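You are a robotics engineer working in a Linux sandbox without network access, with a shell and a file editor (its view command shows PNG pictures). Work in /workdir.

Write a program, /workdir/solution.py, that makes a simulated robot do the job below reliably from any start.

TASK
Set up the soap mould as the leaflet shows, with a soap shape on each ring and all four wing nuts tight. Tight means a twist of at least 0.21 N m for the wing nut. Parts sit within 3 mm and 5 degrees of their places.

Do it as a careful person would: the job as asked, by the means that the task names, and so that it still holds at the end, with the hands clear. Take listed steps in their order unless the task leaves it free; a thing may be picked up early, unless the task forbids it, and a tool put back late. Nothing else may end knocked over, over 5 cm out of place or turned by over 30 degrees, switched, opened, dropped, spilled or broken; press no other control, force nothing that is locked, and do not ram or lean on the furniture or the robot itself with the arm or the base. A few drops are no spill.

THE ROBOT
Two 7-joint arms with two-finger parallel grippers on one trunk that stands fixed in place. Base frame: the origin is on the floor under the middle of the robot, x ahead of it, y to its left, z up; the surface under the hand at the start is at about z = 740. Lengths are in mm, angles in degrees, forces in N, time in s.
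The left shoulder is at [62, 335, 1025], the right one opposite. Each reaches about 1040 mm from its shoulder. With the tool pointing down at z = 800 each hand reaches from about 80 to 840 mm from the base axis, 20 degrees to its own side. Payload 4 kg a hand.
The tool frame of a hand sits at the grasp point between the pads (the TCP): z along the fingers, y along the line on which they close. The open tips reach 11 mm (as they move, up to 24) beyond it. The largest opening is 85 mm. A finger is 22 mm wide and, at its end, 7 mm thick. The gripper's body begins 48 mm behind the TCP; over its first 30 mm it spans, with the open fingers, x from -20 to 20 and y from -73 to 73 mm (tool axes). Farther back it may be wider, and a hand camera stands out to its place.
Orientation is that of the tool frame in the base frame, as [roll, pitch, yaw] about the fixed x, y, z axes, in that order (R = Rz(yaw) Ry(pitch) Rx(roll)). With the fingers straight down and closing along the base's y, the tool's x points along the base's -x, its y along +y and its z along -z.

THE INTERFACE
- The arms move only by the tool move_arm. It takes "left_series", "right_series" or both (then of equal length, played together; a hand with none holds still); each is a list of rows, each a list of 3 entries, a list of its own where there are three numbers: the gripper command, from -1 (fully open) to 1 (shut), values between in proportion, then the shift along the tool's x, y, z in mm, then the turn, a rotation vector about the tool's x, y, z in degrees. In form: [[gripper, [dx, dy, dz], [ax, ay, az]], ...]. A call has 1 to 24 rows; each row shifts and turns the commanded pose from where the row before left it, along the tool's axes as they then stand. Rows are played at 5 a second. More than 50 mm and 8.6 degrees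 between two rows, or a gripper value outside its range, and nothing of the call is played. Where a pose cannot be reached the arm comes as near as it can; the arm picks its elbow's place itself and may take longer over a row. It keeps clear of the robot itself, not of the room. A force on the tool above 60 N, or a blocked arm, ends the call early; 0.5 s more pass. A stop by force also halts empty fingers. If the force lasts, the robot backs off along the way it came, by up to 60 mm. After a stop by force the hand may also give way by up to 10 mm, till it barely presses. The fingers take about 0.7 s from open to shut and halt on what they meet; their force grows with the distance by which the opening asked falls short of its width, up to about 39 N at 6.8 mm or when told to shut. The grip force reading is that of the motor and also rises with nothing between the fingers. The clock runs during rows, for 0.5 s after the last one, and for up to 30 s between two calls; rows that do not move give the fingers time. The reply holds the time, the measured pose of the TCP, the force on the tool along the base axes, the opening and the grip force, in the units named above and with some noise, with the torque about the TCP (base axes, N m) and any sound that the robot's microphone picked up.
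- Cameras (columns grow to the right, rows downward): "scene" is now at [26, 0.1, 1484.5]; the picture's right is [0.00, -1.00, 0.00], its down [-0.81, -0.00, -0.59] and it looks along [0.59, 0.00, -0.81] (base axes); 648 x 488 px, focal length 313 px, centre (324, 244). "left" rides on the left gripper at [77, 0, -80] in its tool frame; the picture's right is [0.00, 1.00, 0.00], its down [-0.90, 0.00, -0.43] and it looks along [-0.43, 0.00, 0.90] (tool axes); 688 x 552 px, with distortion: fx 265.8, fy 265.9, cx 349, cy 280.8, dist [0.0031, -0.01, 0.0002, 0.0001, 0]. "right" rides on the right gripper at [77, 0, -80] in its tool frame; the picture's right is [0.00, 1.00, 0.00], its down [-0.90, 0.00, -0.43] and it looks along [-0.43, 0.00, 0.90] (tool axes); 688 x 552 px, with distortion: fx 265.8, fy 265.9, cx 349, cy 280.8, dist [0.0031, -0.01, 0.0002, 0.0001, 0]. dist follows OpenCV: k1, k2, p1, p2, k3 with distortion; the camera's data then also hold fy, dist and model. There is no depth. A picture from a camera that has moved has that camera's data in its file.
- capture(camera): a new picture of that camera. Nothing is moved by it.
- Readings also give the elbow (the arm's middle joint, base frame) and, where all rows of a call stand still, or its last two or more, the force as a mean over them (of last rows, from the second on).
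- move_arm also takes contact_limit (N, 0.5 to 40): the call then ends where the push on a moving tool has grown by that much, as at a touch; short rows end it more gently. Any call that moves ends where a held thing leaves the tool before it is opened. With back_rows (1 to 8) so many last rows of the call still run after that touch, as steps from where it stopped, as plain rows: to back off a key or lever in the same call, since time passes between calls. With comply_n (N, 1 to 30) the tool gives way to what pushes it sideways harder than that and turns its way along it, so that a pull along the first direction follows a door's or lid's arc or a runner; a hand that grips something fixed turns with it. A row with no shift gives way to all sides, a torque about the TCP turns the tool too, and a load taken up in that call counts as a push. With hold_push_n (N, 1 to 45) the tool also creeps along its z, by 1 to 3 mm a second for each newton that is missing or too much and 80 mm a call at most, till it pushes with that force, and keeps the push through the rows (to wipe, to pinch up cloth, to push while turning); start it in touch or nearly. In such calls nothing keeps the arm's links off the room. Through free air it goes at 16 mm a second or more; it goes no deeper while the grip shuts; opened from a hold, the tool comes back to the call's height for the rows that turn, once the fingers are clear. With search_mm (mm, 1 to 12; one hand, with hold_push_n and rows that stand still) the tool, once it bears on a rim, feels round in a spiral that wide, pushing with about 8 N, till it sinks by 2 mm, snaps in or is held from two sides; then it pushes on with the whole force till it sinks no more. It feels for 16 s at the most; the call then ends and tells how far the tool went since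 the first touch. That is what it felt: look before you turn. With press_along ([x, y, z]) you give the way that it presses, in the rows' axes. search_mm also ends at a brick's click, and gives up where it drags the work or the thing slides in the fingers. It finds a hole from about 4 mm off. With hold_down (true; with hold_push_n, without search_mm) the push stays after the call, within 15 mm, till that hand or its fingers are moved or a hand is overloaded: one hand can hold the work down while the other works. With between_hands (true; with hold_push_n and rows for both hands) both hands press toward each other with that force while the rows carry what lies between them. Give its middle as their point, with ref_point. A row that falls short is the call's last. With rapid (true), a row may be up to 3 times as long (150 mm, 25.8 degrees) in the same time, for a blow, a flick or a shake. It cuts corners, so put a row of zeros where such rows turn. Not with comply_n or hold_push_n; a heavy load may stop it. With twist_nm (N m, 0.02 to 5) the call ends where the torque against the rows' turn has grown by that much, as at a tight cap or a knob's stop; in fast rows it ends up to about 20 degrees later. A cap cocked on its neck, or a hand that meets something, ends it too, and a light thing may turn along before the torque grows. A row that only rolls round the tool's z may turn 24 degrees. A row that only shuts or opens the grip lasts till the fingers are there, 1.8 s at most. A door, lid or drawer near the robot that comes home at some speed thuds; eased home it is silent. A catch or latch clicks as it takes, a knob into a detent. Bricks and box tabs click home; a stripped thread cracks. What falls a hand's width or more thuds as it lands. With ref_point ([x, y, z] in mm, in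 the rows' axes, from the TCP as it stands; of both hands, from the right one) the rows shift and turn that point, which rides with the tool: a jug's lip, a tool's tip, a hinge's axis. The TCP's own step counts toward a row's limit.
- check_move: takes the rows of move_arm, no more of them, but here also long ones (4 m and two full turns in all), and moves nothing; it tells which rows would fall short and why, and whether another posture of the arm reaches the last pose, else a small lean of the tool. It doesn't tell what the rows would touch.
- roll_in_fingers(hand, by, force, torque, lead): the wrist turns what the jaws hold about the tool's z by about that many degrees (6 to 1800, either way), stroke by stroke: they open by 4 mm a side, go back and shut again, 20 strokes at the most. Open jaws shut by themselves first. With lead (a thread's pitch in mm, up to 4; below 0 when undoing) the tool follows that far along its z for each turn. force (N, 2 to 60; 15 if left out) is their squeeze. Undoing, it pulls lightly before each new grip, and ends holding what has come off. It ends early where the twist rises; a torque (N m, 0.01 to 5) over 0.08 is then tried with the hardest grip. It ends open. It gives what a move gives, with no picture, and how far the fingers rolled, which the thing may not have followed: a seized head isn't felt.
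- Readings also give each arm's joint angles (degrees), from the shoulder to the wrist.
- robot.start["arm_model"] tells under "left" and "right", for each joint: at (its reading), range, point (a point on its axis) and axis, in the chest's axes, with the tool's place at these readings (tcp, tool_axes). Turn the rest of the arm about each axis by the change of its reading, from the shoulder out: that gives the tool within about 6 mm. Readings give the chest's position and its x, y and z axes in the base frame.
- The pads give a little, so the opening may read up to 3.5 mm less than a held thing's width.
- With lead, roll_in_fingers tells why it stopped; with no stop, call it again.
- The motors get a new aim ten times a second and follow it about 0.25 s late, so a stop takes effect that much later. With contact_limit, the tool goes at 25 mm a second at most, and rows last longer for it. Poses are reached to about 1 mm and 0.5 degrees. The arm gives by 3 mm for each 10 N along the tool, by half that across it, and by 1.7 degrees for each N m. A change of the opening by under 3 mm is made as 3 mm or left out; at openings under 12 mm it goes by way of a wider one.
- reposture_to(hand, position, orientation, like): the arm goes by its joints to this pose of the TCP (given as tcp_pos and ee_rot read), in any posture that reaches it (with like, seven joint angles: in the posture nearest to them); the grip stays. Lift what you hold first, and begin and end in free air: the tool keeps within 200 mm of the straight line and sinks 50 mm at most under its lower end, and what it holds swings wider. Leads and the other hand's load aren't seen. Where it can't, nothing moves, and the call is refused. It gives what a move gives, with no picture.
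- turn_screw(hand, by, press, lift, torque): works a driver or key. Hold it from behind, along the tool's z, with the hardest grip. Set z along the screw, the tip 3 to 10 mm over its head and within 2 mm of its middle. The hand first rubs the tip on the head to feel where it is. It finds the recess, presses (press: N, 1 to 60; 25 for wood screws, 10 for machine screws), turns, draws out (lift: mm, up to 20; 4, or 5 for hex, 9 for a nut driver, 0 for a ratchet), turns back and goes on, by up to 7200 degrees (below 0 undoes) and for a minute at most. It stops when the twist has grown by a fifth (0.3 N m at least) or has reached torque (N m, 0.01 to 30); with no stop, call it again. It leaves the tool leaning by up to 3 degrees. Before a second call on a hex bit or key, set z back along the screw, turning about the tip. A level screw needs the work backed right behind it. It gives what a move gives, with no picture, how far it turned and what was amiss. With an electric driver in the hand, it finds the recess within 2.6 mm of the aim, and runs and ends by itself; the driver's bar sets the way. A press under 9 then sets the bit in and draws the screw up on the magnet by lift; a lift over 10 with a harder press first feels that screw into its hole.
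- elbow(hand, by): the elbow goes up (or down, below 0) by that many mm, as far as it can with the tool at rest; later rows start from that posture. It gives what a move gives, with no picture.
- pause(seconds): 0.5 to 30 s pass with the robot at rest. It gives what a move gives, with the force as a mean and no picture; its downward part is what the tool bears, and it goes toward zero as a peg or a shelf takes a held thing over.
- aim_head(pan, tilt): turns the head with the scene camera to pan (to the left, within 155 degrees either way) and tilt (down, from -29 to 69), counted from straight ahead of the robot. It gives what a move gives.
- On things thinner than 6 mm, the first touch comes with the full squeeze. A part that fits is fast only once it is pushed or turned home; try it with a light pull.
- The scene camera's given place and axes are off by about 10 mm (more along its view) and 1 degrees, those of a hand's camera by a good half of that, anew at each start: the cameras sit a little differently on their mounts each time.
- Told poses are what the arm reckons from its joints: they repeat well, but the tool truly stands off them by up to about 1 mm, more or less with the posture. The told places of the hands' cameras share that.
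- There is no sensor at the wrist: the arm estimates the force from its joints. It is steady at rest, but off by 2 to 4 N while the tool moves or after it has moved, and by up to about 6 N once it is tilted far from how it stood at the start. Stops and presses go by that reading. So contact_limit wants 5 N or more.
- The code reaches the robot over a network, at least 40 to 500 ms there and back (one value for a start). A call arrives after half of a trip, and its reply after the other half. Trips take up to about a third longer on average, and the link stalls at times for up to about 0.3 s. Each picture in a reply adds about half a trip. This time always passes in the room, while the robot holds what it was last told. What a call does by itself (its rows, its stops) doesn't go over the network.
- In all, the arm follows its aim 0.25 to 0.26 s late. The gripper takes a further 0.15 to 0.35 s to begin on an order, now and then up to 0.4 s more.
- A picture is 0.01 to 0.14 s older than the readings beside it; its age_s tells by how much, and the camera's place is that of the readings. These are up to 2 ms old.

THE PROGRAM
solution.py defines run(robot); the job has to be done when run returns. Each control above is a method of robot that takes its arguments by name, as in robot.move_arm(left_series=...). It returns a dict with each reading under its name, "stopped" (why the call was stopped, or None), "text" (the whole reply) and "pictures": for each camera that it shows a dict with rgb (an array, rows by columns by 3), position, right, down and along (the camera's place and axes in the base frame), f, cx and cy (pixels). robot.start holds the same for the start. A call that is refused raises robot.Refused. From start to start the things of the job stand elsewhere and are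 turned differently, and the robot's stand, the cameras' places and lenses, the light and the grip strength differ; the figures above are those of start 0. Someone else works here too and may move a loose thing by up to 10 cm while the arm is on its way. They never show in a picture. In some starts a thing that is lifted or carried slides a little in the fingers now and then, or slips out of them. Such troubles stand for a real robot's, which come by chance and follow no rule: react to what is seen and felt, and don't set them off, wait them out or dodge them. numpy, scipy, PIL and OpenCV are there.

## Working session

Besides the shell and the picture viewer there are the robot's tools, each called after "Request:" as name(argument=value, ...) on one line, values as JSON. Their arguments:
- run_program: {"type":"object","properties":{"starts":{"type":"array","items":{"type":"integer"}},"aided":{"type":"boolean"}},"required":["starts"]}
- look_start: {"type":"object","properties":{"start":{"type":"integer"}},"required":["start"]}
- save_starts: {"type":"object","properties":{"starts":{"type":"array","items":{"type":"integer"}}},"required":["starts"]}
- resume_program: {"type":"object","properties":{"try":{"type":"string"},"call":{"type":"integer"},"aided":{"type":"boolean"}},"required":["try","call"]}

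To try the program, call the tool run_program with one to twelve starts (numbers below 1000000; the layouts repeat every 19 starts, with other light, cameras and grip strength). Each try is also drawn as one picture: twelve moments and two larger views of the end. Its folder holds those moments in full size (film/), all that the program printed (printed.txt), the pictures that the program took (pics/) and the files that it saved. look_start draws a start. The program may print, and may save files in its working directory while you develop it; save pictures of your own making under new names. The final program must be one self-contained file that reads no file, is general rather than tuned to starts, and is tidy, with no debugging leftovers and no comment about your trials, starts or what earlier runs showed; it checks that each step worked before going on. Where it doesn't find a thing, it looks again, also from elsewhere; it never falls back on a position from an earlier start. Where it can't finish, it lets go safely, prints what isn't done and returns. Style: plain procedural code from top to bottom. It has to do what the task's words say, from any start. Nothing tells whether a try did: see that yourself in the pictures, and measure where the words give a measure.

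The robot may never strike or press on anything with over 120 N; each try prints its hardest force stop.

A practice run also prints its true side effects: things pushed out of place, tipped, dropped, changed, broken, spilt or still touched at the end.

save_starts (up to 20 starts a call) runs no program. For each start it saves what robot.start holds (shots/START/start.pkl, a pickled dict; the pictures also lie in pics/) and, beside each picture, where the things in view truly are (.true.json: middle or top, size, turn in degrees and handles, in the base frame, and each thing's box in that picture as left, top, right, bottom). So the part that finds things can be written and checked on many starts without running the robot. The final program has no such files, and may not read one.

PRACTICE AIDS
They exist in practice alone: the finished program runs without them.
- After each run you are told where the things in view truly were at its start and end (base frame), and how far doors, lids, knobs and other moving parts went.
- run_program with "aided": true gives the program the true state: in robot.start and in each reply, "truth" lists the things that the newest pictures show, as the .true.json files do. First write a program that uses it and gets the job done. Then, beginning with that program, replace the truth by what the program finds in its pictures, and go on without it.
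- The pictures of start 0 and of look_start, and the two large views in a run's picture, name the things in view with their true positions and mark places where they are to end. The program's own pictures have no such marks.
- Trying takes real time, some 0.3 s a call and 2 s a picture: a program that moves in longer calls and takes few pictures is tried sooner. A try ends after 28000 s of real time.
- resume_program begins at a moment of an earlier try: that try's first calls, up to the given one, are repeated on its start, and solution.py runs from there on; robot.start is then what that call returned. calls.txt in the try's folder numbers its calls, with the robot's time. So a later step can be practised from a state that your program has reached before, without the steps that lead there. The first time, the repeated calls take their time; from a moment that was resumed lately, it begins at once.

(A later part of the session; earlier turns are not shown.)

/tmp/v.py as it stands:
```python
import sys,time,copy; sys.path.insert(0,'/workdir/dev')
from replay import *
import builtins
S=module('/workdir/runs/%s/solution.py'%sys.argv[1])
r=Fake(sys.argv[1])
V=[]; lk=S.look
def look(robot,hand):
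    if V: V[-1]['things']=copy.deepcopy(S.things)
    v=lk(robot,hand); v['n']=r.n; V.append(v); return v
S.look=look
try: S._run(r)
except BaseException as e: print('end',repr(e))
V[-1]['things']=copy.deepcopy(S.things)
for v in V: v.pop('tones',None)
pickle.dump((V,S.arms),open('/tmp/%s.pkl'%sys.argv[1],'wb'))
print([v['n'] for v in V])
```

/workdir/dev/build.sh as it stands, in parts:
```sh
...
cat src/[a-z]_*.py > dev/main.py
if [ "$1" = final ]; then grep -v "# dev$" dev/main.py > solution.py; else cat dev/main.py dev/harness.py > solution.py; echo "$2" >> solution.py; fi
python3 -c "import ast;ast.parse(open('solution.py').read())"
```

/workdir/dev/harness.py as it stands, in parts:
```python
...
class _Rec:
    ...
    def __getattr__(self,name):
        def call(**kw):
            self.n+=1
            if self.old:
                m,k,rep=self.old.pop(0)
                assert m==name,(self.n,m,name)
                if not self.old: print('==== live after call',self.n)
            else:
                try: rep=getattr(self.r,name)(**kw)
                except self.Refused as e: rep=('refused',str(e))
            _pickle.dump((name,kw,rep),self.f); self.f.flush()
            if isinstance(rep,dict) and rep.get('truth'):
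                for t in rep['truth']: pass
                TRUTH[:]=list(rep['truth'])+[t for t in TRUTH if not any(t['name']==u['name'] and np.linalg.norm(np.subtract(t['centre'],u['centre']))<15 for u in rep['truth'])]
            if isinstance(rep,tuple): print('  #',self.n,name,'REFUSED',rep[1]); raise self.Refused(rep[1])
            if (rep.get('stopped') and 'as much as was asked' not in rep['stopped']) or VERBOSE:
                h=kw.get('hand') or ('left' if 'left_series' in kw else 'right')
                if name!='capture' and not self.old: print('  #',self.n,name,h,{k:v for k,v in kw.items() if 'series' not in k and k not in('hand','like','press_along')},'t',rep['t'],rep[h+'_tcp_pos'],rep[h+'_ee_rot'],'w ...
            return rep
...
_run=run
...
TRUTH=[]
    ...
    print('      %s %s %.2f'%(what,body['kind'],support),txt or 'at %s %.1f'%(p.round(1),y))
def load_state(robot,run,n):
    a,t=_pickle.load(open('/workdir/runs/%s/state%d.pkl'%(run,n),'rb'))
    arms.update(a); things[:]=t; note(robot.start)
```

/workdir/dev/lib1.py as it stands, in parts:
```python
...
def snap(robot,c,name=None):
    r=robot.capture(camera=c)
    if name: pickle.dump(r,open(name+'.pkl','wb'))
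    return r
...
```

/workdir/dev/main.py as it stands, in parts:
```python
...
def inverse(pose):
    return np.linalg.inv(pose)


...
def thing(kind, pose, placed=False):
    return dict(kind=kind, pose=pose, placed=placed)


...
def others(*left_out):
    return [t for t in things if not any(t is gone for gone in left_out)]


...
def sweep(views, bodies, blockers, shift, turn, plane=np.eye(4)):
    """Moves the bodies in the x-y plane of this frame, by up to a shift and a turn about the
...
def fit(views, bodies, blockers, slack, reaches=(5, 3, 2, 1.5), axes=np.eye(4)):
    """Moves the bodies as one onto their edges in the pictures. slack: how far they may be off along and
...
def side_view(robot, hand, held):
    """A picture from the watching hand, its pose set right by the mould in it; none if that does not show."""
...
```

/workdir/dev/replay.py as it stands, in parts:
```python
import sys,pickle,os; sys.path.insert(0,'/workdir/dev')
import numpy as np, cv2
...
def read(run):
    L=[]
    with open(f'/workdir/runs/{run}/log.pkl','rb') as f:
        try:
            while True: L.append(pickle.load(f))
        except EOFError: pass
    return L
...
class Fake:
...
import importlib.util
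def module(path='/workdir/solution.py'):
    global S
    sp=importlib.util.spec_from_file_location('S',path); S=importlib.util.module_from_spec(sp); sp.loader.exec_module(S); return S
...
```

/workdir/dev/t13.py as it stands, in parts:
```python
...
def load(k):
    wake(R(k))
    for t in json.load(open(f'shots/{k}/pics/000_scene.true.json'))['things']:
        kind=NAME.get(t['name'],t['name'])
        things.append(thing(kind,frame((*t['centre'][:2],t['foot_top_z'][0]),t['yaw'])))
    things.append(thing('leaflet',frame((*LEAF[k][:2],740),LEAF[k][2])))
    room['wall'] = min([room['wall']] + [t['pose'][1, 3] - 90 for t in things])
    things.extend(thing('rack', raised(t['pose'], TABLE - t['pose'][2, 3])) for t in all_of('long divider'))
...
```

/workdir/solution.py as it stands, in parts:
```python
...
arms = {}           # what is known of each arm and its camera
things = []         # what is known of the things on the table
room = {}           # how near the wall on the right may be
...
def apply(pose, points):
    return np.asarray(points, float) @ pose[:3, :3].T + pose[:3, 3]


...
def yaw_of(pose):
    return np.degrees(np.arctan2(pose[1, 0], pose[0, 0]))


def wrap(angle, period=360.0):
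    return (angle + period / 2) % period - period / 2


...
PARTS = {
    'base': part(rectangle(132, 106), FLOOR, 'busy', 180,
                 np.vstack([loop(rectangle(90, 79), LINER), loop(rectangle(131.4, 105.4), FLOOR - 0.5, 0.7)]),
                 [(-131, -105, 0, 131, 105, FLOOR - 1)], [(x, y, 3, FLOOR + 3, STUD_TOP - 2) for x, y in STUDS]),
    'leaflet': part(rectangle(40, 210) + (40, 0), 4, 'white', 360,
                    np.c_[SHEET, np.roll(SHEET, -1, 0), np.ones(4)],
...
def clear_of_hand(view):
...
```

View /tmp/o.png

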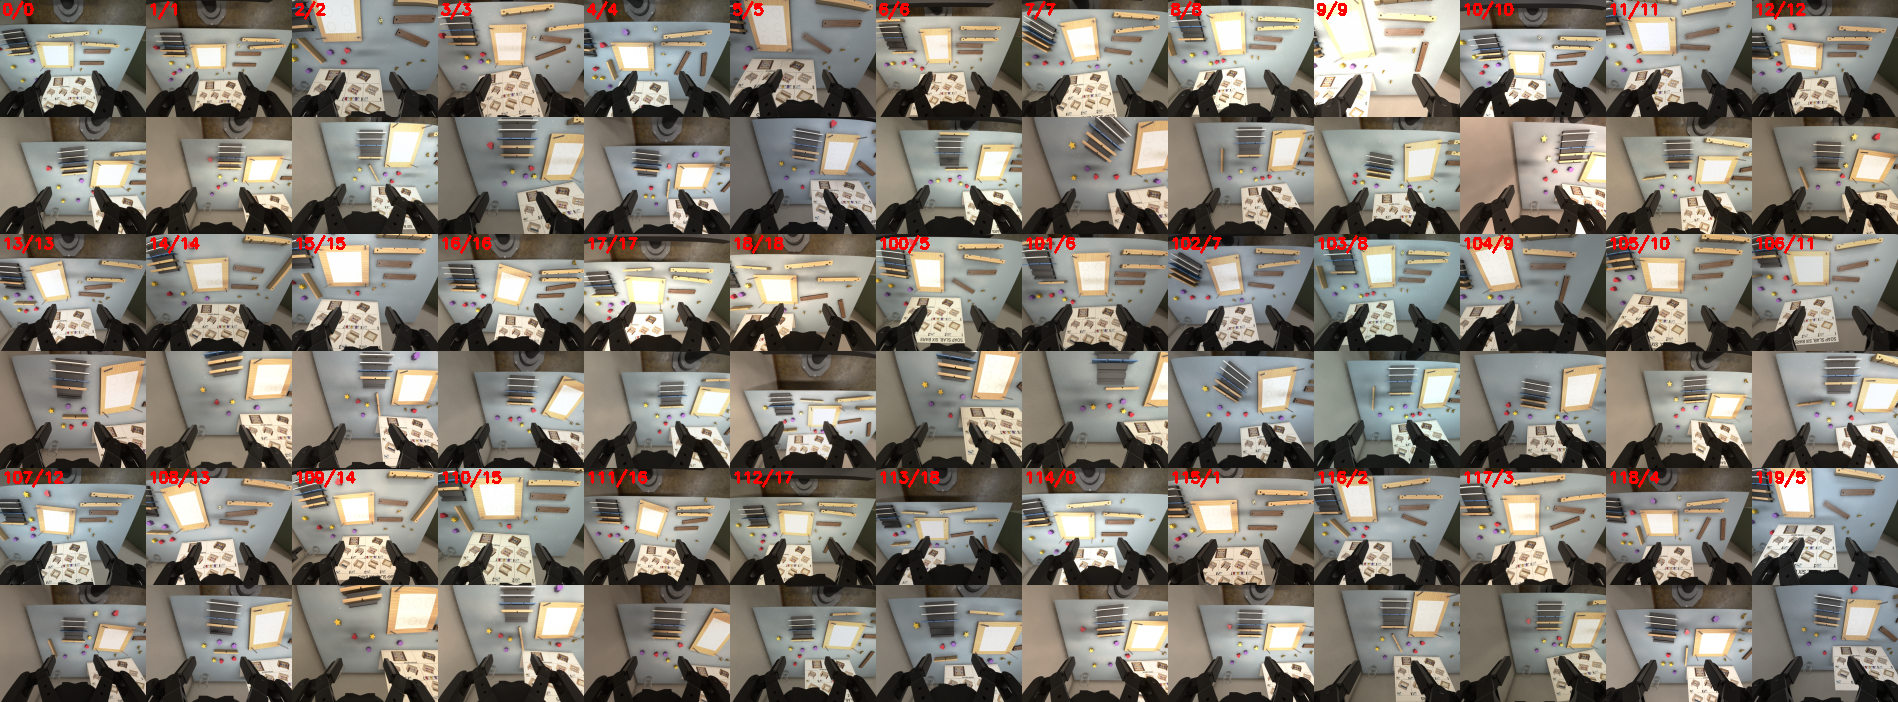

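```bash
cd /workdir; grep -v '^  #' runs/024_start1/debug.txt | grep -n -A14 '^heart' | grep -v trials | cut -c1-150 | head -75; echo; grep -v '^  #' runs/024_start18/debug.txt | grep -B12 -A12 -m1 'star has not' | grep -v trials| cut -c1-150; grep -h "wing nut" runs/024_start{10,18}/debug.txt | grep -E "found|stock" | awk '!s[$0]++' | head -40
```

```text
197:heart right 148 
198-      hover heart 0.91 err [ 0.1 -0.  -0. ] -0.8 tilt 0.0/0
199-      near heart 0.57 err [-0.2  0.2 -0. ] -0.8 tilt 0.0/0
200-      width 30.8 30.9
202-      held 0.79 mould 0.72 slid [-1.2  0.5  1.3] [-0.  -0.5  0.4]
203-             heart 0.79 err [-0.   1.6 -0.5] -0.3 tilt 0.6/0
204-      off [ -0.2  -2.  -37.6] [-0.6 -0.2  0.6]
206-      held 0.84 mould 0.70 slid [-0. -0.  0.] [0.  0.  0.1]
207-             heart 0.84 err [-0.8  1.2 -0.8] -0.9 tilt 0.6/1
208-      off [-0.6  0.9  0.1] [0.4 0.4 0.2]
209-      line up 1 [-0.34 -0.05  0.6 ] 0.24
210-      lowered to 43.4 [-1.   0.4 -0.3]
211-      lowered to -1.9 [ 0.7 -0.7  0.8]
--
216:heart left 128 
217-      hover heart 0.74 err [-0.  -0.4  1. ] -0.8 tilt 0.0/0
218-      near heart 0.69 err [-0.5 -0.5  1. ] -1.1 tilt 0.0/0
219-      width 30.8 30.9
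221-      held 0.74 mould 0.74 slid [-0.   0.6  0. ] [ 0.   0.  -0.3]
222-             heart 0.74 err [-0.4 -0.4  0.9] -0.1 tilt 0.1/0
223-      off [  0.8  -0.3 -38.3] [ 0.1  0.  -0.4]
225-      held 0.65 mould 0.70 slid [-0.9  0.1  1. ] [ 0.  -0.4  0.2]
226-             heart 0.65 err [-0.8  0.1 -0.3] -0.9 tilt 0.3/0
227-      off [ 0.1 -0.6  1.8] [-0.2  0.1  0.4]
228-      line up 5 [-0.1  -0.43  0.  ] 0.44
229-      lowered to 42.9 [ 1.9 -2.2 -0.8]
230-      lowered to -1.9 [ 1.6 -1.8 -0.2]
--
233:heart right 150 
234-      hover heart 0.84 err [-0.5  0.1 -0. ] -0.0 tilt 0.0/0
235-      near heart 0.06 err [-0.6 -0.  -0. ] -0.0 tilt 0.0/0
236-Trying again: the heart is not where it was.
237-      stock heart 0.10 err [11.5  8.8 -0. ] -9.7 tilt 0.0/0
238-      stock flower 0.54 err [ 0.4 -0.  -0. ] -0.8 tilt 0.0/0
239-      stock flower 0.83 err [-0.4  0.9 -0. ] -1.0 tilt 0.0/0
240-      stock star 0.86 err [-1.7  0.1 -0. ] 0.3 tilt 0.0/0
241-      found 0.83 heart 0.93 err [-0.5  0.4 -0. ] 0.2 tilt 0.0/0
242-      found 0.90 flower 0.54 err [ 0.4  0.1 -0. ] -0.4 tilt 0.0/0
243:heart right 154 
244-      hover heart 0.85 err [ 0.  -0.2 -0. ] -0.2 tilt 0.0/0
245-      near heart 0.73 err [-0.2 -0.3 -0. ] -0.3 tilt 0.0/0
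246-      width 30.8 30.9
248-      held 0.67 mould 0.77 slid [-0.9  0.5  1. ] [-0.  -0.5  0.3]
249-             heart 0.67 err [ 0.5 -0.  -0.1] -0.8 tilt 0.1/0
250-      off [ -0.2   0.8 -40.1] [ 0.  -0.   0.3]
252-      held 0.66 mould 0.70 slid [-0.1 -0.1  0. ] [-0.   0.   0.1]
253-             heart 0.66 err [ 0.  -0.2 -0.1] -0.5 tilt 0.2/0
254-      off [0.1 1.  0.8] [ 0.1 -0.1 -0.2]
255-      line up 1 [ 0.13 -0.3  -0.26] -0.29
256-      lowered to 42.4 [ 0.1 -1.2  0.6]
257-      lowered to -1.4 [-0.5  0.9  2.1]
--
262:heart right 128 
263-      hover heart 0.50 err [ 0.6 -0.9  0.6] -3.1 tilt 0.0/0
264-Trying again: the heart is not where it was.
265-      stock heart 0.67 err [0.2 0.3 0.6] -2.2 tilt 0.0/0
266:heart right 130 
267-      hover heart 0.49 err [ 0.8 -0.5  0.6] -2.9 tilt 0.0/0
268-Trying again: the heart is not where it was.
269-      stock heart 0.56 err [-3.8 -2.9  0.6] -129.0 tilt 0.0/0
270-Trying again: no heart is within reach.
271-      stock heart 0.75 err [0.6 0.3 0.6] 0.7 tilt 0.0/0
272:heart left 128 
273-      hover heart 0.58 err [-0.3  0.1  0.6] 6.8 tilt 0.0/0
274-      near heart 0.45 err [-0.2  0.5  0.6] 6.4 tilt 0.0/0
275-      width 31.6 30.9
277-      held 0.51 mould 0.79 slid [-1.   1.2 -0. ] [0.  0.  0.6]
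278-             heart 0.51 err [ 1.1 -0.   0.1] 5.3 tilt 0.4/0
279-      off [ -0.    0.5 -39.2] [-0.2 -0.1  0.2]
281-      held 0.59 mould 0.74 slid [-1.1 -0.4  1.1] [0.  0.9 1.3]
282-             heart 0.59 err [ 0.7 -1.7 -1.7] 4.0 tilt 0.8/0
283-      off [0.3 0.9 1.5] [-0.6 -0.2  1.4]
284-      line up 5 [-0.69 -0.05 -0.31] 0.42
285-      lowered to 43.1 [ 2.4 -2.2 -1. ]
286-      lowered to -2.1 [ 2.3 -2.5 -0.5]

      held 0.69 mould 0.66 slid [-0.7 -0.  -0. ] [ 0.  -0.   0.7]
             star 0.69 err [1.1 1.4 0.2] -0.7 tilt 0.3/1
      off [ -0.5   0.6 -39.2] [-0.2  0.2  0.8]
      held 0.75 mould 0.61 slid [-1.2  0.2  1. ] [ 0.  -0.5 -0.7]
             star 0.75 err [ 0.5  2.6 -1.8] -0.6 tilt 0.6/1
      off [ 0.1 -1.8  1.7] [-0.6  0.1 -0.3]
      line up 5 [ 0.25 -0.49  0.9 ] -0.29
      lowered to 42.6 [0.  0.2 0.5]
      lowered to -2.2 [1.5 0.5 3.1]
      placed star 0.43 err [1.3 1.1 0.9] 1.4 tilt 0.0/0
Trying again: the star has not stayed in its place.
      stock star 0.72 err [1.4 1.1 0.9] 0.8 tilt 0.0/0
star right 118 
      hover star 0.55 err [0.7 0.9 0.9] 1.9 tilt 0.0/0
Trying again: the star is not where it was.
      stock star 0.71 err [1.2 1.2 0.9] -0.2 tilt 0.0/0
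star right 120 
      hover star 0.56 err [1.  0.8 0.9] 1.0 tilt 0.0/0
      near star 0.82 err [0.9 0.8 0.9] 1.6 tilt 0.0/0
      width 31.3 30.9
      held 0.56 mould 0.65 slid [-0.6  0.2  2.1] [0.  0.1 1.1]
             star 0.56 err [ 0.3  2.4 -1.3] -0.3 tilt 0.1/0
      found 0.77 wing nut 0.75 at [609.9 264.2 749. ] 25.5
      found 0.72 wing nut 0.90 at [330.7  56.4 749. ] 49.6
      found 0.71 wing nut 0.82 at [764.2 169.8 749. ] 45.7
      found 0.66 wing nut 0.78 at [802.7 366.9 749. ] 69.4
      found 0.77 wing nut 0.75 at [557.4 452.4 749. ] 105.7
      found 0.74 wing nut 0.70 at [749.2  79.2 749. ] 101.2
      found 0.72 wing nut 0.59 at [793.7 153.6 749. ] 5.0
      found 0.67 wing nut 0.66 at [785.8 290.6 749. ] 165.4
      found 0.39 wing nut 0.30 at [379.7 545.4 749. ] 89.7
      found 0.38 wing nut 0.29 at [379.8 513.  749. ] 89.5
      found 0.37 wing nut 0.32 at [632.9 572.4 749. ] -179.4
```

```bash
cd /workdir; for s in 0 1 10 18; do echo == $s; grep -E "placed|home\?|inspect" runs/024_start$s/debug.txt | grep -E "heart|star|flower" | sed 's/tilt.*//; s/      //' | paste -sd'|' | cut -c1-2200; done; for s in 1 18; do python3 /tmp/v.py 024_start$s > /tmp/v$s.txt 2>&1 & done; wait; tail -1 /tmp/v1.txt; grep -B3 "placed heart" runs/024_start1/debug.txt | grep -o "^  # [0-9]* pause"
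```

```text
== 0
placed heart 0.62 err [ 0.6 -0.1  0.8] 0.4 |home? heart [ 1.2 -0.2 -0. ] [-0.2  0.1 -0.5] 0.1|placed heart 0.56 err [-1.3 -0.1  1. ] 0.0 |home? heart [-0.8  0.4 -0. ] [-0.1  0.1  1. ] 0.0|placed star 0.53 err [-0.8  1.1  0.7] 0.5 |home? star [-1.  -0.4 -0. ] [0.  0.1 1.5] 0.0|placed star 0.58 err [-1.1  0.5  1. ] 0.4 |home? star [ 0.5 -1.  -0. ] [0.  0.  0.5] 0.0|placed flower 0.82 err [-0.2 -0.9  0.9] 0.3 |home? flower [-0.4 -1.1 -0. ] [ 0.1 -0.   0.3] 0.0|placed flower 0.76 err [-0.2 -0.1  1.1] -0.5 |home? flower [-0.4 -1.3 -0. ] [0.2 0.1 0.6] 0.1|inspect heart 0.58 [0.1 0.3] -0.7|inspect heart 0.83 [0.2 0.2] 0.6|inspect flower 0.73 [-0.1 -1.2] 0.5|inspect flower 0.58 [-0.2 -0.4] 0.1|inspect star 0.6 [ 0.3 -0.3] 0.5|inspect star 0.74 [ 0.3 -0.7] -0.4|inspect heart 0.76 [0.1 0.3] -0.7|inspect heart 0.88 [ 0.2 -0.1] 0.8|inspect flower 0.86 [-0.3 -1.5] 0.0|inspect flower 0.7 [-1.  -0.8] 0.1|inspect star 0.53 [-0.4 -0.4] 2.6|inspect star 0.88 [ 0.3 -0.8] -0.3
== 1
placed heart 0.62 err [ 0.3 -0.4  1. ] -1.3 |home? heart [ 1.6 -2.1 -0. ] [-0.  -0.  -0.7] 0.0|placed heart 0.64 err [-0.  -0.9  1.5] -0.2 |home? heart [ 1.5 -1.3  0. ] [-0.  -0.1  0.3] 0.0|placed heart 0.47 err [1.6 2.1 0.6] -93.5 |home? heart [1.6 3.2 0. ] [ -0.2  -0.  -92.8] 0.0|placed heart 0.61 err [-1.   0.   0.8] -0.4 |home? heart [-0.9  0.6 -0. ] [-0.1 -0.1 -4.9] 0.0|placed heart 0.52 err [ 0.1 -0.3  0.7] 95.6 |home? heart [ 1.   0.8 -0. ] [-0.  -0.2 96.2] 0.1
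== 10
placed heart 0.73 err [-0.5 -1.4  0.6] 2.4 |home? heart [ 0.7 -1.1 -0. ] [0.1 0.1 2.8] 0.0|placed heart 0.65 err [-0.7  0.1  0.9] 0.4 |home? heart [ 0.2  0.3 -0. ] [-0.  -0.   0.8] 0.0|placed star 0.56 err [-2.1 -0.4  0.9] 0.4 |home? star [-0.6 -0.1 -0. ] [0.1 0.  0.8] 0.0|placed star 0.63 err [ 0.1 -1.2  0.4] 0.8 |home? star [-0.6 -1.7 -0. ] [ 0.2 -0.1  1.2] 0.1|placed flower 0.81 err [-0.3 -0.8  0.8] 0.6 |home? flower [ 0.1 -0.2 -0. ] [ 0.2 -0.1  0.1] 0.1|placed flower 0.80 err [-0.4 -0.9  0. ] 0.3 |home? flower [-0.4 -0.5 -0. ] [ 0.1 -0.3 -0.3] 0.1|inspect heart 0.76 [0.4 0.3] -0.7|inspect heart 0.86 [0.9 0.2] 0.6|inspect flower 0.64 [-0.1  0.4] 0.2|inspect flower 0.86 [-0.1 -0.5] -0.3|inspect star 0.86 [-0.4 -1.8] -0.1|inspect star 0.62 [0.3 0.2] -0.5
== 18
placed heart 0.60 err [-0.2  0.8  1.1] -0.6 |home? heart [-0.4  0.7 -0. ] [0.  0.  0.4] 0.0|placed heart 0.63 err [ 1.1 -0.7  1.1] -0.9 |home? heart [ 1.  -0.8 -0. ] [ 0.  -0.  -0.9] 0.0|placed star 0.43 err [1.3 1.1 0.9] 1.4 |placed star 0.53 err [1.1 1.5 0.8] 0.6 |home? star [ 0.3 -0.3 -0. ] [0.2 0.1 0.6] 0.1|placed star 0.51 err [0.5 2.5 1. ] -0.6 |home? star [ 0.3  3.  -0. ] [ 0.  -0.  -1.6] 0.0|placed star 0.51 err [0.2 2.2 0.8] 0.5 |home? star [-0.2  1.9 -0. ] [ 0.  -0.1 -0.6] 0.0|placed flower 0.74 err [0.3 0.8 1. ] 0.4 |home? flower [-0.2  0.8 -0. ] [-0.  -0.1  1.3] 0.0|placed flower 0.66 err [0.3 1.2 0.7] 0.4 |home? flower [ 0.3  0.6 -0. ] [ 0.  -0.1  0.3] 0.0|inspect heart 0.92 [0.4 0.6] 0.7|inspect heart 0.65 [-0.3 -0.3] -0.5|inspect flower 0.63 [-1.5  0.6] 1.6|inspect flower 0.75 [-0.2  0.2] -0.2|inspect star 0.53 [-0.2 -0.6] 0.4|inspect star 0.88 [-0.   1.9] -1.0
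      home?  # 352 pause
  # 397 pause
  # 445 pause
  # 537 pause
  # 573 pausebash:  5971 Killed                     python3 /tmp/v.py 024_start$s > /tmp/v$s.txt 2>&1
bash:  5972 Killed                     python3 /tmp/v.py 024_start$s > /tmp/v$s.txt 2>&1
```

```bash
cd /workdir; ls -la runs/024_start5/log.pkl; free -g | head -2; grep -v '^  #' runs/024_start5/debug.txt | grep -v -E "trials|found|side view" | sed 's/      //; s/tilt/t/' | awk '/^end wall/{p=1} p' | grep -v -E "^(hover|near|width|stock)" | cut -c1-110 | head -130
```

```text
-rw-r--r-- 1 agent agent 335246129 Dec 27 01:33 runs/024_start5/log.pkl
               total        used        free      shared  buff/cache   available
Mem:               3           0           3           0           0           3
end wall right 154 
held 0.79 mould 0.82 slid [ 1.1 -0.  -1.1] [-0.   1.8  0.4]
       end wall 0.79 err [-0.6 -0.7  1.9] 0.2 t 1.5/1
off [  1.4   1.6 -46. ] [ 1.5 -0.2  0.1]
held 0.76 mould 0.92 slid [-0.3 -0.   0.1] [ 0.  -0.1 -0. ]
       end wall 0.76 err [-0.  -0.6  1.9] 0.2 t 0.1/2
off [-0.3  0.2 -0. ] [0.1 0.1 0.1]
line up 0 [-0.35  0.18 -0.01] 0.05
lowered to 37.5 [-1.1  1.6  0. ]
wiggle 1.5 [-0.6  0.6 -6. ] False [-0.6  0.9 -0.6]
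lowered to 1.6 [-1.1  0.   5.8]
held 0.71 mould 0.79 slid [0.1 0.1 0.5] [ 0.   0.8 -0.2]
       end wall 0.71 err [0.4 0.3 1. ] 0.4 t 1.1/0
home? end wall [ 0.4 -0.1  0.8] [-1.1 -0.2  0.1] 2.4
placed end wall 0.92 err [0.7 0.5 0.2] 0.3 t 0.0/0
home? end wall [ 1.2  0.8 -0.1] [-0.   0.   0.3] -0.0
end wall right 142 
held 0.84 mould 0.65 slid [ 0.5  0.1 -1.9] [0.  1.1 0.1]
       end wall 0.84 err [-0.8  0.3  1.5] 0.0 t 0.9/0
off [  1.1   0.5 -47.4] [ 0.9 -0.1  0. ]
held 0.69 mould 0.81 slid [-0.1 -0.   0.3] [ 0.  -0.1  0.1]
       end wall 0.69 err [-0.7  0.9  1.3] -0.5 t 0.1/1
off [-0.3  0.6 -0.3] [-0.  -0.1  0.7]
line up 2 [ 0.34 -0.2   0.48] 0.17
lowered to 38.2 [-0.3 -1.3 -1.9]
wiggle 1.5 [ 0.3  0.3 -7. ] False [-0.5  0.7 -1.5]
lowered to 1.4 [-1.3  1.6 -0.3]
held 0.73 mould 0.81 slid [ 0.9 -0.  -0.5] [ 0.   1.  -0.2]
       end wall 0.73 err [-0.1 -0.1  1.9] 0.2 t 1.3/0
home? end wall [ 0.2 -0.1  1.7] [-1.3  0.1  0. ] 3.7
held 0.82 mould 0.76 slid [0.3 0.1 0.1] [0.  0.  0.1]
       end wall 0.82 err [-0.7  0.1  2.1] 0.1 t 0.9/0
off [ -0.1   0.7 -19.2] [ 1.  -0.1 -0.1]
held 0.76 mould 0.77 slid [-0.  -0.   0.2] [-0.  0.  0.]
       end wall 0.76 err [-0.5 -0.4  1.9] 0.2 t 0.1/1
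off [0.5 0.  0.1] [ 0.2 -0.  -0. ]
line up 1 [-0.1   0.14  0.29] -0.05
lowered to 38.2 [-2.4 -0.5 -0.5]
wiggle 1.5 [ 0.1 -0.4 -5.8] False [-0.5 -0.3 -0.1]
lowered to 1.6 [-2.2  0.7  6.3]
held 0.76 mould 0.81 slid [ 0.4 -0.  -0.1] [-0.   1.4 -0. ]
       end wall 0.76 err [-0.8 -0.1  1.7] 0.2 t 1.8/0
home? end wall [ 0.3 -0.1  1.5] [-1.8  0.1  0.1] 4.2
held 0.74 mould 0.73 slid [-0.   0.1  0.1] [ 0.  -0.4  0. ]
       end wall 0.74 err [-0.1 -0.9  2.2] 0.2 t 1.1/0
off [  0.2   0.5 -16.3] [ 1.2 -0.1 -0.1]
held 0.75 mould 0.72 slid [-0.1  0.   0.2] [-0.  -0.2  0. ]
       end wall 0.75 err [-0.8  0.   1.6] 0.2 t 0.2/1
off [-0.3 -0.5  0.5] [-0.1 -0.  -0. ]
line up 5 [-0.21 -0.3  -0.31] -0.04
lowered to 37.3 [-0.3  1.4 -0.5]
wiggle 1.5 [-0.3 -0.7 -6.7] False [-0.8  1.1 -0.6]
lowered to 1.3 [-3.   1.8  6.3]
held 0.63 mould 0.86 slid [-9.  -0.1  0.8] [0.  2.1 0. ]
       end wall 0.63 err [0.1 9.5 1. ] 0.2 t 2.4/0
home? end wall [1.  8.3 0.8] [-2.4  0.1 -0.3] 4.3
Trying again: the end wall does not go home.
line up 1 [-0.12 -0.24 -0.08] 0.12
end wall right 144 
held 0.75 mould 0.75 slid [ 1.8  0.1 -1.7] [-0.   1.5  0.1]
       end wall 0.75 err [-0.4 -0.2  1.8] 0.1 t 1.5/0
off [  0.1   1.8 -46.7] [1.6 0.  0.3]
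held 0.60 mould 0.80 slid [-0.6 -0.1 -1.1] [ 0.  -1.2  0.1]
       end wall 0.60 err [-0.4  0.4  2.2] 0.0 t 1.6/2
off [-0.3 -0.8 -1.1] [-1.6 -0.   0.3]
held 0.70 mould 0.80 slid [ 0.9 -0.1  1.9] [-0.   1.5  0.1]
       end wall 0.70 err [-0.5 -0.8  0.7] -0.6 t 1.6/0
off [-0.3  0.6  2.6] [ 1.6 -0.1  0. ]
held 0.63 mould 0.82 slid [ 2.   0.  -0.2] [-0.  0. -0.]
       end wall 0.63 err [-0.1 -2.2  0.6] -0.6 t 0.1/2
off [ 0.3  2.3 -0.1] [ 0.1 -0.  -0. ]
line up 1 [0.12 0.31 0.14] -0.04
lowered to 38.0 [-0.5  1.1 -0.6]
wiggle 1.5 [ 0.  -0.9 -6. ] False [-0.1 -2.1  0.1]
lowered to -0.0 [-1.6 -1.9  4.3]
held 0.73 mould 0.83 slid [ 1.   0.1 -1.5] [-0.   1.7 -0.2]
       end wall 0.73 err [-0.7 -3.3  1.9] -0.4 t 2.1/0
home? end wall [-0.  -2.3  1.6] [-2.1 -0.3  0.2] 4.7
held 0.76 mould 0.89 slid [-2.   0.1  0.3] [ 0.  -0.7  0. ]
       end wall 0.76 err [-0.  -1.2  1.4] -0.4 t 1.0/1
off [  0.6   0.5 -17.6] [ 1.   0.3 -0.3]
held 0.75 mould 0.87 slid [ 0.7 -0.   0. ] [-0.   0.3 -0. ]
       end wall 0.75 err [-0.3 -1.4  1.4] 0.2 t 0.5/1
off [-0.5  0.9  0.8] [0.5 0.2 0.2]
line up 4 [ 0.05 -0.02  0.32] -0.1
lowered to 39.0 [-0.7  1.5  1.4]
wiggle 1.5 [ 0.1  0.  -6.3] False [-0.7  0.4  4. ]
lowered to 20.4 [-0.6  0.3 -0.2]
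wiggle 1.5 [0.  0.1 0. ] False [-4.  -1.7  8.5]
lowered to 20.4 [-2.1  0.5 -0.4]
wiggle 2.2 [0.  0.  0.5] True [-1.   0.6 -1.2]
lowered to 20.4 [-1.4  0.1 -1. ]
wiggle 3 [0.5 0.1 0.5] True [-1.1  1.9 -1.2]
lowered to 20.4 [-0.9  1.8 -0.8]
held 0.63 mould 0.79 slid [-6.7  0.2 -0.7] [ -0.  -13.5  -0.1]
       end wall 0.63 err [-0.3  0.8  1.8] 0.3 t 13.6/14
off [ -0.7  -7.3 -21.3] [-13.6   0.1  -0.1]
held 0.64 mould 0.78 slid [ 0.6 -0.1  1.4] [ 0.  -0.9  0.2]
       end wall 0.64 err [-0.4 -0.   0.3] -0.0 t 0.8/0
off [0.3 1.3 1.3] [-0.8  0.2  0.2]
line up 5 [ 0.41 -0.38  0.51] 0.03
lowered to 37.5 [-1.8  1.2 -0.2]
wiggle 1.5 [ 0.9 -0.2 -5.9] False [-1.1  0.3 -0.1]
lowered to -0.5 [-2.3  0.6  5.2]
held 0.71 mould 0.79 slid [0.6 0.1 0.1] [ 0.   0.8 -0.1]
       end wall 0.71 err [-1.  -0.3  0. ] 0.2 t 0.3/0
home? end wall [ 0.1 -1.2 -0.2] [-0.3  0.  -0.1] 0.2
placed end wall 0.62 err [-0.8  0.5  0.3] 0.3 t 0.1/0
home? end wall [-0.1 -0.  -0.1] [-0.  0. -0.] -0.1
long divider right 136 
held 0.65 mould 0.76 slid [-0.1  0.5 -1.2] [-0.   0.2 -0.4]
       long divider 0.65 err [-0.8  0.7  1.2] 0.9 t 0.4/0
off [ -0.5  -0.2 -45.1] [-0.1 -0.4 -0.6]
held 0.59 mould 0.76 slid [-0.1  0.4  0.1] [ 0.   0.3 -0.2]
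       long divider 0.59 err [-0.2  1.2  1.1] 0.6 t 0.3/0
off [-0.2 -0.3 -0.2] [-0.1 -0.3 -0.3]
line up 5 [ 0.42 -0.31  0.43] 0.11
lowered to 37.5 [-0.6  1.5 -1.3]
wiggle 1.5 [ 0.  -0.1 -7. ] False [-1.2  1.7  0.2]
lowered to 0.3 [-2.6 -1.7  5.7]
held 0.76 mould 0.60 slid [-0.6 -0.6  0.4] [-0.  -0.3  0.7]
       long divider 0.76 err [-0.8  0.5  0.7] -0.4 t 0.2/0
home? long divider [ 0.5 -0.1 -0.4] [ 0.1  0.1 -0.7] -0.2
placed long divider 0.82 err [-1.2  0.6  1.1] -0.5 t 0.1/0
home? long divider [ 0.3 -0.  -0.1] [-0.  -0.1 -0.8] 0.0
cross divider right 134 
held 0.73 mould 0.80 slid [ 2.9  0.1 -1.8] [0.  1.4 0.2]
       cross divider 0.73 err [-0.6 -1.3  2. ] 0.1 t 1.5/0
off [  0.2   1.9 -46.2] [ 1.5 -0.1  0.2]
held 0.70 mould 0.74 slid [ 1.8 -0.  -1.3] [-0.   1.4 -0. ]
```

```bash
cd /workdir; grep -v '^  #' runs/024_start5/debug.txt | grep -v -E "trials|found|side view" | sed 's/      //; s/tilt/t/' | awk '/^cross div/{p=1} p' | grep -v -E "^(hover|near|width|stock)" | cut -c1-100 | head -62; grep -c . runs/024_start5/debug.txt;  grep "lowered to" runs/024_start5/debug.txt | awk '{print $3}' | tail -120 | paste -sd' '
```

```text
cross divider right 134 
held 0.73 mould 0.80 slid [ 2.9  0.1 -1.8] [0.  1.4 0.2]
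       cross divider 0.73 err [-0.6 -1.3  2. ] 0.1 t 1.5/0
off [  0.2   1.9 -46.2] [ 1.5 -0.1  0.2]
held 0.70 mould 0.74 slid [ 1.8 -0.  -1.3] [-0.   1.4 -0. ]
       cross divider 0.70 err [-0.2 -2.5  3.7] 0.2 t 1.4/1
off [ 0.2  2.  -0.9] [ 1.4 -0.1  0.1]
held 0.71 mould 0.78 slid [ 0.1 -0.1 -0.5] [-0.   0.   0.1]
       cross divider 0.71 err [-0.4 -2.7  3.3] 0.1 t 0.3/3
off [ 0.1  0.6 -0.8] [ 0.  -0.2  0.2]
line up 1 [ 0.06 -0.33  0.43] 0.18
lowered to 38.7 [-0.6  0.2 -0.3]
wiggle 1.5 [-0.3 -1.6 -6.8] False [-0.7 -2.3 -0.5]
lowered to 22.6 [-0.1 -0.9  0. ]
wiggle 1.5 [0.2 0.  0.8] True [-0.7  0.3 -1. ]
lowered to 22.6 [-0.2  0.4  0.2]
wiggle 2.2 [-0.1  0.4 -6.4] False [ 0.3  0.4 -0.6]
lowered to 6.7 [-0.6 -0.5  0.2]
wiggle 3 [-0.4  0.8 -2.9] False [-0.8 -0.5  6.6]
lowered to 4.0 [-2.   1.  -0.4]
held 0.71 mould 0.75 slid [-0.2  0.   2.3] [-0.   1.6 -0. ]
       cross divider 0.71 err [-0.1 -1.8  1.9] 0.2 t 1.6/0
off [ -0.9   0.8 -16.5] [ 1.6 -0.1  0.1]
held 0.70 mould 0.76 slid [ 0.2  0.1 -0.4] [ 0.   0.1 -0.1]
       cross divider 0.70 err [-0.8 -2.5  1.7] 0.3 t 0.4/2
off [ 0.6  0.1 -0.3] [ 0.4 -0.2  0. ]
line up 2 [-0.37  0.12 -0.23] 0.01
lowered to 38.4 [-0.9 -1.3  0.2]
wiggle 1.5 [-0.2 -0.2 -6.8] False [-1.3 -2.2  1.2]
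lowered to 3.5 [-1.2  0.1 -0.6]
wiggle 1.5 [ 0.3  0.2 -1.2] False [-2.  -2.4  9.5]
lowered to 2.3 [-2.8 -0.4 -0.5]
held 0.77 mould 0.70 slid [ 1.5 -0.  -0.9] [0.  2.1 0. ]
       cross divider 0.77 err [-0.2 -2.9  3.8] 0.2 t 2.3/0
home? cross divider [-0.  -2.4  3.2] [-2.3  0.   0. ] 6.6
held 0.73 mould 0.81 slid [-0.3  0.   0.6] [ 0.  0. -0.]
       cross divider 0.73 err [ 0.1 -2.7  2.5] 0.3 t 2.1/0
off [ -0.3   2.2 -18.1] [ 2.1 -0.  -0. ]
held 0.71 mould 0.78 slid [ 0.4 -0.  -0.4] [-0.   0.2  0. ]
       cross divider 0.71 err [-0.7 -3.   2.5] -0.6 t 0.6/2
off [ 0.5  0.9 -0.1] [ 0.5 -0.  -0.1]
line up 5 [ 0.4  -0.03 -0.06] -0.09
lowered to 38.5 [-0.6  1.6 -0.3]
wiggle 1.5 [-1.1  0.5 -4.6] False [-0.5  1.6  2.5]
lowered to 18.6 [ 1.3 -0.7  0.9]
wiggle 1.5 [0.3 0.  0.8] True [-1.7  1.   0.1]
lowered to 18.4 [ 0.  -1.2  0.3]
wiggle 2.2 [0.3 0.6 0.4] True [-2.6 -0.9 -0.3]
lowered to 18.3 [-1.2 -0.7 -0.2]
wiggle 3 [0.  0.3 0.7] True [-0.2  0.1 -0.8]
lowered to 18.4 [-1.4  0.4  0.1]
Trying again: the cross divider does not go home.
line up 5 [-0.56 -0.28 -0.4 ] -0.02
cross divider right 135 
held 0.72 mould 0.71 slid [ 3.   0.1 -2.1] [0.  2.1 0.1]
       cross divider 0.72 err [-0.1 -1.1  2. ] 0.1 t 2.1/0
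off [  0.1   1.6 -46.7] [2.2 0.  0.2]
held 0.72 mould 0.66 slid [ 0.5 -0.1 -0.6] [0.  0.2 0.1]
       cross divider 0.72 err [-0.2 -2.4  2.6] -0.3 t 0.5/2
off [-0.1  1.1 -1.3] [ 0.3 -0.2  0.7]
line up 2 [-0.2  -0.25 -0.14] 0.05
lowered to 37.6 [-0.5  0.9  0. ]
1846
62.7 -0.0 63.2 0.8 37.5 1.6 38.2 1.4 38.2 1.6 37.3 1.3 38.0 -0.0 39.0 20.4 20.4 20.4 20.4 37.5 -0.5 37.5 0.3 38.7 22.6 22.6 6.7 4.0 38.4 3.5 2.3 38.5 18.6 18.4 18.3 18.4 37.6 4.6 2.9 38.0 3.1 1.9 38.2 17.5 16.9 16.7 16.8 38.4 4.9 3.5 3.3 3.2 38.4 4.6 2.8 38.0 18.9 17.8 16.8 16.9 38.0 3.7 2.6 38.6 5.3 2.5 38.3 4.8 2.7 39.0 4.5 2.7 38.5 20.3 19.2 19.4 19.1 39.4 18.6 16.6 0.1 38.2 21.1 21.0 3.4 2.1 38.2 5.0 2.5 38.0 4.7 3.0 37.7 1.8 38.2 1.3 38.9 2.4 38.5 1.1 38.3 19.6 2.2 39.1 3.1 2.0
```

```bash
cd /workdir; python3 - <<'E'
s=open('dev/harness.py').read()
s=s.replace("            _pickle.dump((name,kw,rep),self.f); self.f.flush()","            _pickle.dump((name,kw,{k:v for k,v in rep.items() if k!='pictures' or name=='capture'} if isinstance(rep,dict) else rep),self.f); self.f.flush()")
s=s.replace("def load_state(","""_look=look
def look(robot,hand):
    import sys,copy
    v=_look(robot,hand); f=sys._getframe(1)
    body=f.f_locals.get('body') or f.f_locals.get('held') or f.f_locals.get('nut')
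    rec=dict(n=robot.n,caller=f.f_code.co_name,above=f.f_back.f_code.co_name,view={k:v[k] for k in v if k not in('rgb','light','clear')},things=things,arms=arms,room=room,truth=TRUTH,body=body if isinstance(body,dict) else None)
    with open(SNAP,'ab') as o: _pickle.dump(rec,o)
    return v
SNAP='snap.pkl'
def load_state(""")
open('dev/harness.py','w').write(s)
E
cat > dev/snap.py <<'E'
# snap.py RUN: replays an older run to write its snap.pkl, and slims its log
import sys,io,contextlib; sys.path.insert(0,'/workdir/dev')
from replay import *
import replay
run=sys.argv[1]; d='/workdir/runs/%s/'%run
with open(d+'log.pkl','rb') as f, open(d+'log2.pkl','wb') as o:
    pickle.dump(pickle.load(f),o)
    try:
        while True:
            n,k,r=pickle.load(f)
            if isinstance(r,dict) and n!='capture': r.pop('pictures',None)
            pickle.dump((n,k,r),o)
    except EOFError: pass
os.replace(d+'log2.pkl',d+'log.pkl')
h=open('/workdir/dev/harness.py').read(); h=h[h.index('_look=look'):h.index('def load_state')]
open('/tmp/s_%s.py'%run,'w').write(open(d+'solution.py').read()+'\n'+h)
S=module('/tmp/s_%s.py'%run); S.SNAP=d+'snap.pkl'
if os.path.exists(S.SNAP): os.remove(S.SNAP)
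r=Fake(run,int(sys.argv[2]) if len(sys.argv)>2 else 10**9)
with contextlib.redirect_stdout(io.StringIO()):
    try: S._run(r)
    except BaseException as e: print('end',repr(e),file=sys.stderr)
print(run,r.n)
E
cat >> dev/replay.py <<'E'
class Snaps:
    """Looks of a run: s[i] is a record; s.view(S,i) sets S's state to that moment and gives the view."""
    def __init__(s,run):
        s.R=[]
        with open(f'/workdir/runs/{run}/snap.pkl','rb') as f:
            try:
                while True: s.R.append(pickle.load(f))
            except EOFError: pass
        s.L=read(run)
    def index(s,n): return [r['n'] for r in s.R].index(n)
    def set(s,S,i):
        import copy
        r=copy.deepcopy(s.R[i]); S.arms.update(r['arms']); S.things[:]=r['things']; S.room.update(r['room']); S.TRUTH[:]=r['truth']; return r
    def view(s,S,i):
        r=s.R[i]; v=dict(r['view']); keep=dict(S.arms); S.arms.update(r['arms'])
        v['rgb']=s.L[r['n']][2]['pictures'][v['hand']]['rgb'].astype(np.float32)
        v['light']=cv2.GaussianBlur((v['rgb']/255)**2.2,(0,0),0.7); v['clear']=S.clear_of_hand(v); S.arms.update(keep); return v
NAME={'base':'mould base','heart':'soap heart','star':'soap star','flower':'soap flower'}
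def true_of(S,body):
    h={'base':41.5,'wing nut':9}.get(body['kind'],S.PARTS[body['kind']]['height']/2); p=S.apply(body['pose'],(0,0,h))
    c=[t for t in S.TRUTH if t['name']==NAME.get(body['kind'],body['kind'])]
    if not c: return None
    t=min(c,key=lambda t:np.linalg.norm(np.array(t['centre'])-p))
    return dict(t,err=p-t['centre'],yaw_err=S.wrap(S.yaw_of(body['pose'])-t['yaw'],S.PARTS[body['kind']]['period']))
E
export OMP_NUM_THREADS=1 OPENBLAS_NUM_THREADS=1; (for s in "5 700" 1 14; do python3 dev/snap.py 024_start$s; done > /tmp/a.txt 2>&1 &  for s in 0 18 10; do python3 dev/snap.py 024_start$s; done > /tmp/b.txt 2>&1; wait); cat /tmp/a.txt /tmp/b.txt
```

```text
end End()
024_start5 701
024_start1 607
024_start14 668
024_start0 1007
024_start18 914
024_start10 788
```

```bash
cd /workdir; cat > dev/b1.py <<'E'
import sys,io,contextlib,copy; sys.path.insert(0,'/workdir/dev')
from replay import *
S=module()
def new(views, body):
    tool, results = views[0]['tool'], []
    for shift, turn in ((0, 0), (8, 6), (14, 22)):
        seen = S.thing(body['kind'], tool @ body['held'])
        if shift: S.sweep(views[-1:], [seen], S.others(body), shift, turn, tool[:, [2, 0, 1, 3]])
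        for reaches in ((5, 3), (3, 2), (2, 1.5)):
            S.fit(views[1:], [seen], S.others(body), (0, 0, 3, 0, 3, 0), reaches, seen['pose'])
            S.fit(views[:1], [seen], S.others(body), (3, 1, 0, 0, 0, 1), reaches, seen['pose'])
        support = np.mean([S.fit([view], [dict(seen)], S.others(body), np.zeros(6), (1.5,)) for view in views])
        results.append((support - 0.03 * len(results), seen))
    support, seen = max(results, key=lambda result: result[0])
    body.update(pose=seen['pose'], held=S.inverse(tool) @ seen['pose'])
    return support
for run in sys.argv[1:]:
    P=Snaps(run); rows=[]
    for i,r in enumerate(P.R[:-1]):
        if r['caller']=='see_held' and P.R[i+1]['caller']=='side_view':
            r=P.set(S,i+1); body=r['body']; own=P.view(S,i); side=P.view(S,i+1)
            S.look=lambda *a: side
            with contextlib.redirect_stdout(io.StringIO()):
                sv=S.side_view(None,side['hand'],body)
                if not sv: continue
                held=body['held']; out=[]
                for f in (S.measure_in_hand,new):
                    body['held']=held; s=f([own]+sv,body); t=true_of(S,body)
                    e=body['pose'][:3,:3].T@t['err']; L=2*S.PARTS[body['kind']]['top'][:,0].max()
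                    true_rise=t['foot_top_z'][1]-t['foot_top_z'][0]-S.PARTS[body['kind']]['height']
                    out.append((s,*e,abs(body['pose'][2,0])*L-true_rise))
            rows.append((body['kind'],r['n'],np.array(out)))
    for k in dict.fromkeys(r[0] for r in rows):
        A=np.array([r[2] for r in rows if r[0]==k])
        print(run,k[:9].ljust(9),len(A),*['%s sup %.2f mean %s max %s |'%(nm,A[:,j,0].min(),A[:,j,1:].mean(0).round(1),np.abs(A[:,j,1:]).max(0).round(1)) for j,nm in enumerate(('old','new'))])
E
export OMP_NUM_THREADS=1 OPENBLAS_NUM_THREADS=1; (python3 dev/b1.py 024_start{5,1,14} > /tmp/a.txt 2>&1 &  python3 dev/b1.py 024_start{0,18,10} > /tmp/b.txt 2>&1; wait); cat /tmp/a.txt /tmp/b.txt
```

```text
024_start5 long wall 6 old sup 0.83 mean [-0.2 -0.2 -0.   0.4] max [0.8 0.6 0.7 1.2] | new sup 0.82 mean [-0.3 -0.2 -0.1  0.2] max [1.  0.6 1.2 0.8] |
024_start5 end wall  22 old sup 0.60 mean [0.1 0.4 1.4 0.9] max [9.4 1.  2.2 7. ] | new sup 0.59 mean [-0.4  0.4 -0.9  1.3] max [2.8 0.9 4.  8. ] |
024_start5 long divi 3 old sup 0.59 mean [ 0.6 -0.8  1.   0.3] max [0.9 1.2 1.2 1.1] | new sup 0.60 mean [ 1.2 -0.8  1.3  1. ] max [2.4 1.2 1.3 2.9] |
024_start5 cross div 24 old sup 0.66 mean [ 2.2 -0.2  2.3  0.8] max [4.4 0.7 3.6 7.9] | new sup 0.57 mean [ 1.7 -0.2  0.3 -0.5] max [3.4 1.  1.6 3.8] |
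024_start1 long wall 6 old sup 0.76 mean [-0.1  0.3  0.   0.7] max [0.4 0.8 0.2 1.5] | new sup 0.68 mean [-0.4  0.1  1.3  2. ] max [0.9 0.8 3.9 5.9] |
024_start1 end wall  6 old sup 0.79 mean [-0.2  0.1 -0.6  0.4] max [0.7 0.4 1.2 1.5] | new sup 0.80 mean [-0.2  0.1 -0.5  0.6] max [0.7 0.3 1.1 1.2] |
024_start1 long divi 3 old sup 0.65 mean [ 0.7 -0.2  1.5  1.3] max [1.1 0.3 1.6 3.4] | new sup 0.62 mean [ 0.7 -0.1  0.2  0.5] max [1.3 0.2 0.5 0.9] |
024_start1 cross div 6 old sup 0.64 mean [-0.4 -0.3 -0.4  0.4] max [0.7 0.5 1.4 2.1] | new sup 0.59 mean [-0.4 -0.3 -0.5  1.1] max [0.6 0.5 1.7 5.6] |
024_start14 long wall 5 old sup 0.82 mean [-0.  -0.2  0.1 -0.4] max [0.3 0.6 0.7 1.4] | new sup 0.70 mean [ 0.4 -0.1 -1.4  2.4] max [0.6 0.6 2.1 3.9] |
024_start14 end wall  3 old sup 0.77 mean [-1.5 -0.1 -0.6  0.1] max [1.8 0.6 0.8 0.5] | new sup 0.73 mean [-1.5 -0.  -0.7  0.2] max [1.8 0.6 0.8 0.9] |
024_start0 long wall 6 old sup 0.80 mean [-0.2 -0.   0.7  0. ] max [0.7 0.4 1.6 1.9] | new sup 0.70 mean [-0.3 -0.1  1.   0.3] max [0.6 0.6 2.5 1. ] |
024_start0 end wall  6 old sup 0.80 mean [-0.8 -0.1 -0.3 -0.3] max [1.3 0.6 0.8 0.9] | new sup 0.79 mean [-1.5 -0.1 -0.2 -0.1] max [4.9 0.6 0.8 0.9] |
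024_start0 long divi 7 old sup 0.54 mean [ 0.8 -0.1  0.9 -4.9] max [ 3.6  0.6  5.9 30.1] | new sup 0.54 mean [ 0.1 -0.  -0.2 -6.8] max [ 4.1  0.6  5.3 29.8] |
024_start0 cross div 6 old sup 0.65 mean [-0.1  0.4 -0.2  0.8] max [1.3 0.6 1.7 1.5] | new sup 0.66 mean [0.1 0.4 0.2 0.4] max [1.1 0.7 0.9 1.8] |
024_start0 clamp bar 6 old sup 0.80 mean [-0.2 -0.1 -0.2  0.7] max [0.8 0.6 1.  1.7] | new sup 0.77 mean [-0.2 -0.1 -0.1  0.2] max [0.8 0.7 1.6 0.9] |
024_start18 long wall 6 old sup 0.81 mean [0.4 0.1 0.4 0.9] max [1.4 0.8 1.6 2.4] | new sup 0.75 mean [0.3 0.  0.3 0.2] max [1.2 0.8 2.  1.5] |
024_start18 end wall  6 old sup 0.83 mean [-0.2  0.1 -0.2  0.1] max [0.6 0.8 0.9 1. ] | new sup 0.82 mean [-0.3  0.1 -0.1  0. ] max [0.6 0.8 0.9 0.8] |
024_start18 long divi 3 old sup 0.55 mean [ 0.4  0.   1.2 -0.1] max [0.9 0.2 2.1 0.8] | new sup 0.49 mean [-5.6 -0.   0.9  0.9] max [17.8  0.2  1.4  1.5] |
024_start18 cross div 7 old sup 0.61 mean [ 0.2 -0.7  0.6  1.3] max [0.8 1.  1.8 3.1] | new sup 0.61 mean [ 0.4 -0.7  0.3  0.7] max [1.7 1.7 1.8 2.5] |
024_start18 clamp bar 6 old sup 0.75 mean [ 0.3 -0.2 -0.1 -0.3] max [1.4 0.7 1.  2.9] | new sup 0.76 mean [-0.  -0.3  0.2 -0.2] max [0.8 0.7 1.  1.5] |
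024_start10 long wall 6 old sup 0.84 mean [-0.1  0.1  0.2  0. ] max [0.7 1.2 0.7 0.5] | new sup 0.78 mean [-0.4 -0.1  1.2  2.1] max [1.2 1.2 3.3 5. ] |
024_start10 end wall  6 old sup 0.81 mean [-0.6  0.  -0.3  0.1] max [1.2 0.6 0.8 0.8] | new sup 0.81 mean [-0.7  0.  -0.3  0.2] max [1.2 0.6 0.8 0.8] |
024_start10 long divi 3 old sup 0.65 mean [-0.9 -0.2  1.1  2.5] max [ 1.1  0.5  1.8 12.5] | new sup 0.61 mean [-0.6 -0.2  2.4 -0.8] max [1.3 0.4 4.3 4. ] |
024_start10 cross div 6 old sup 0.78 mean [-0.2 -0.7  0.3  0.4] max [0.4 1.2 0.7 1.3] | new sup 0.76 mean [-0.4 -0.8  0.4  0.8] max [0.7 1.3 1.1 1.4] |
024_start10 clamp bar 6 old sup 0.83 mean [ 0.2 -0.3  0.2  0.4] max [0.7 0.7 0.8 1.8] | new sup 0.83 mean [ 0.2 -0.3  0.  -0. ] max [1.  0.8 1.4 0.9] |
```

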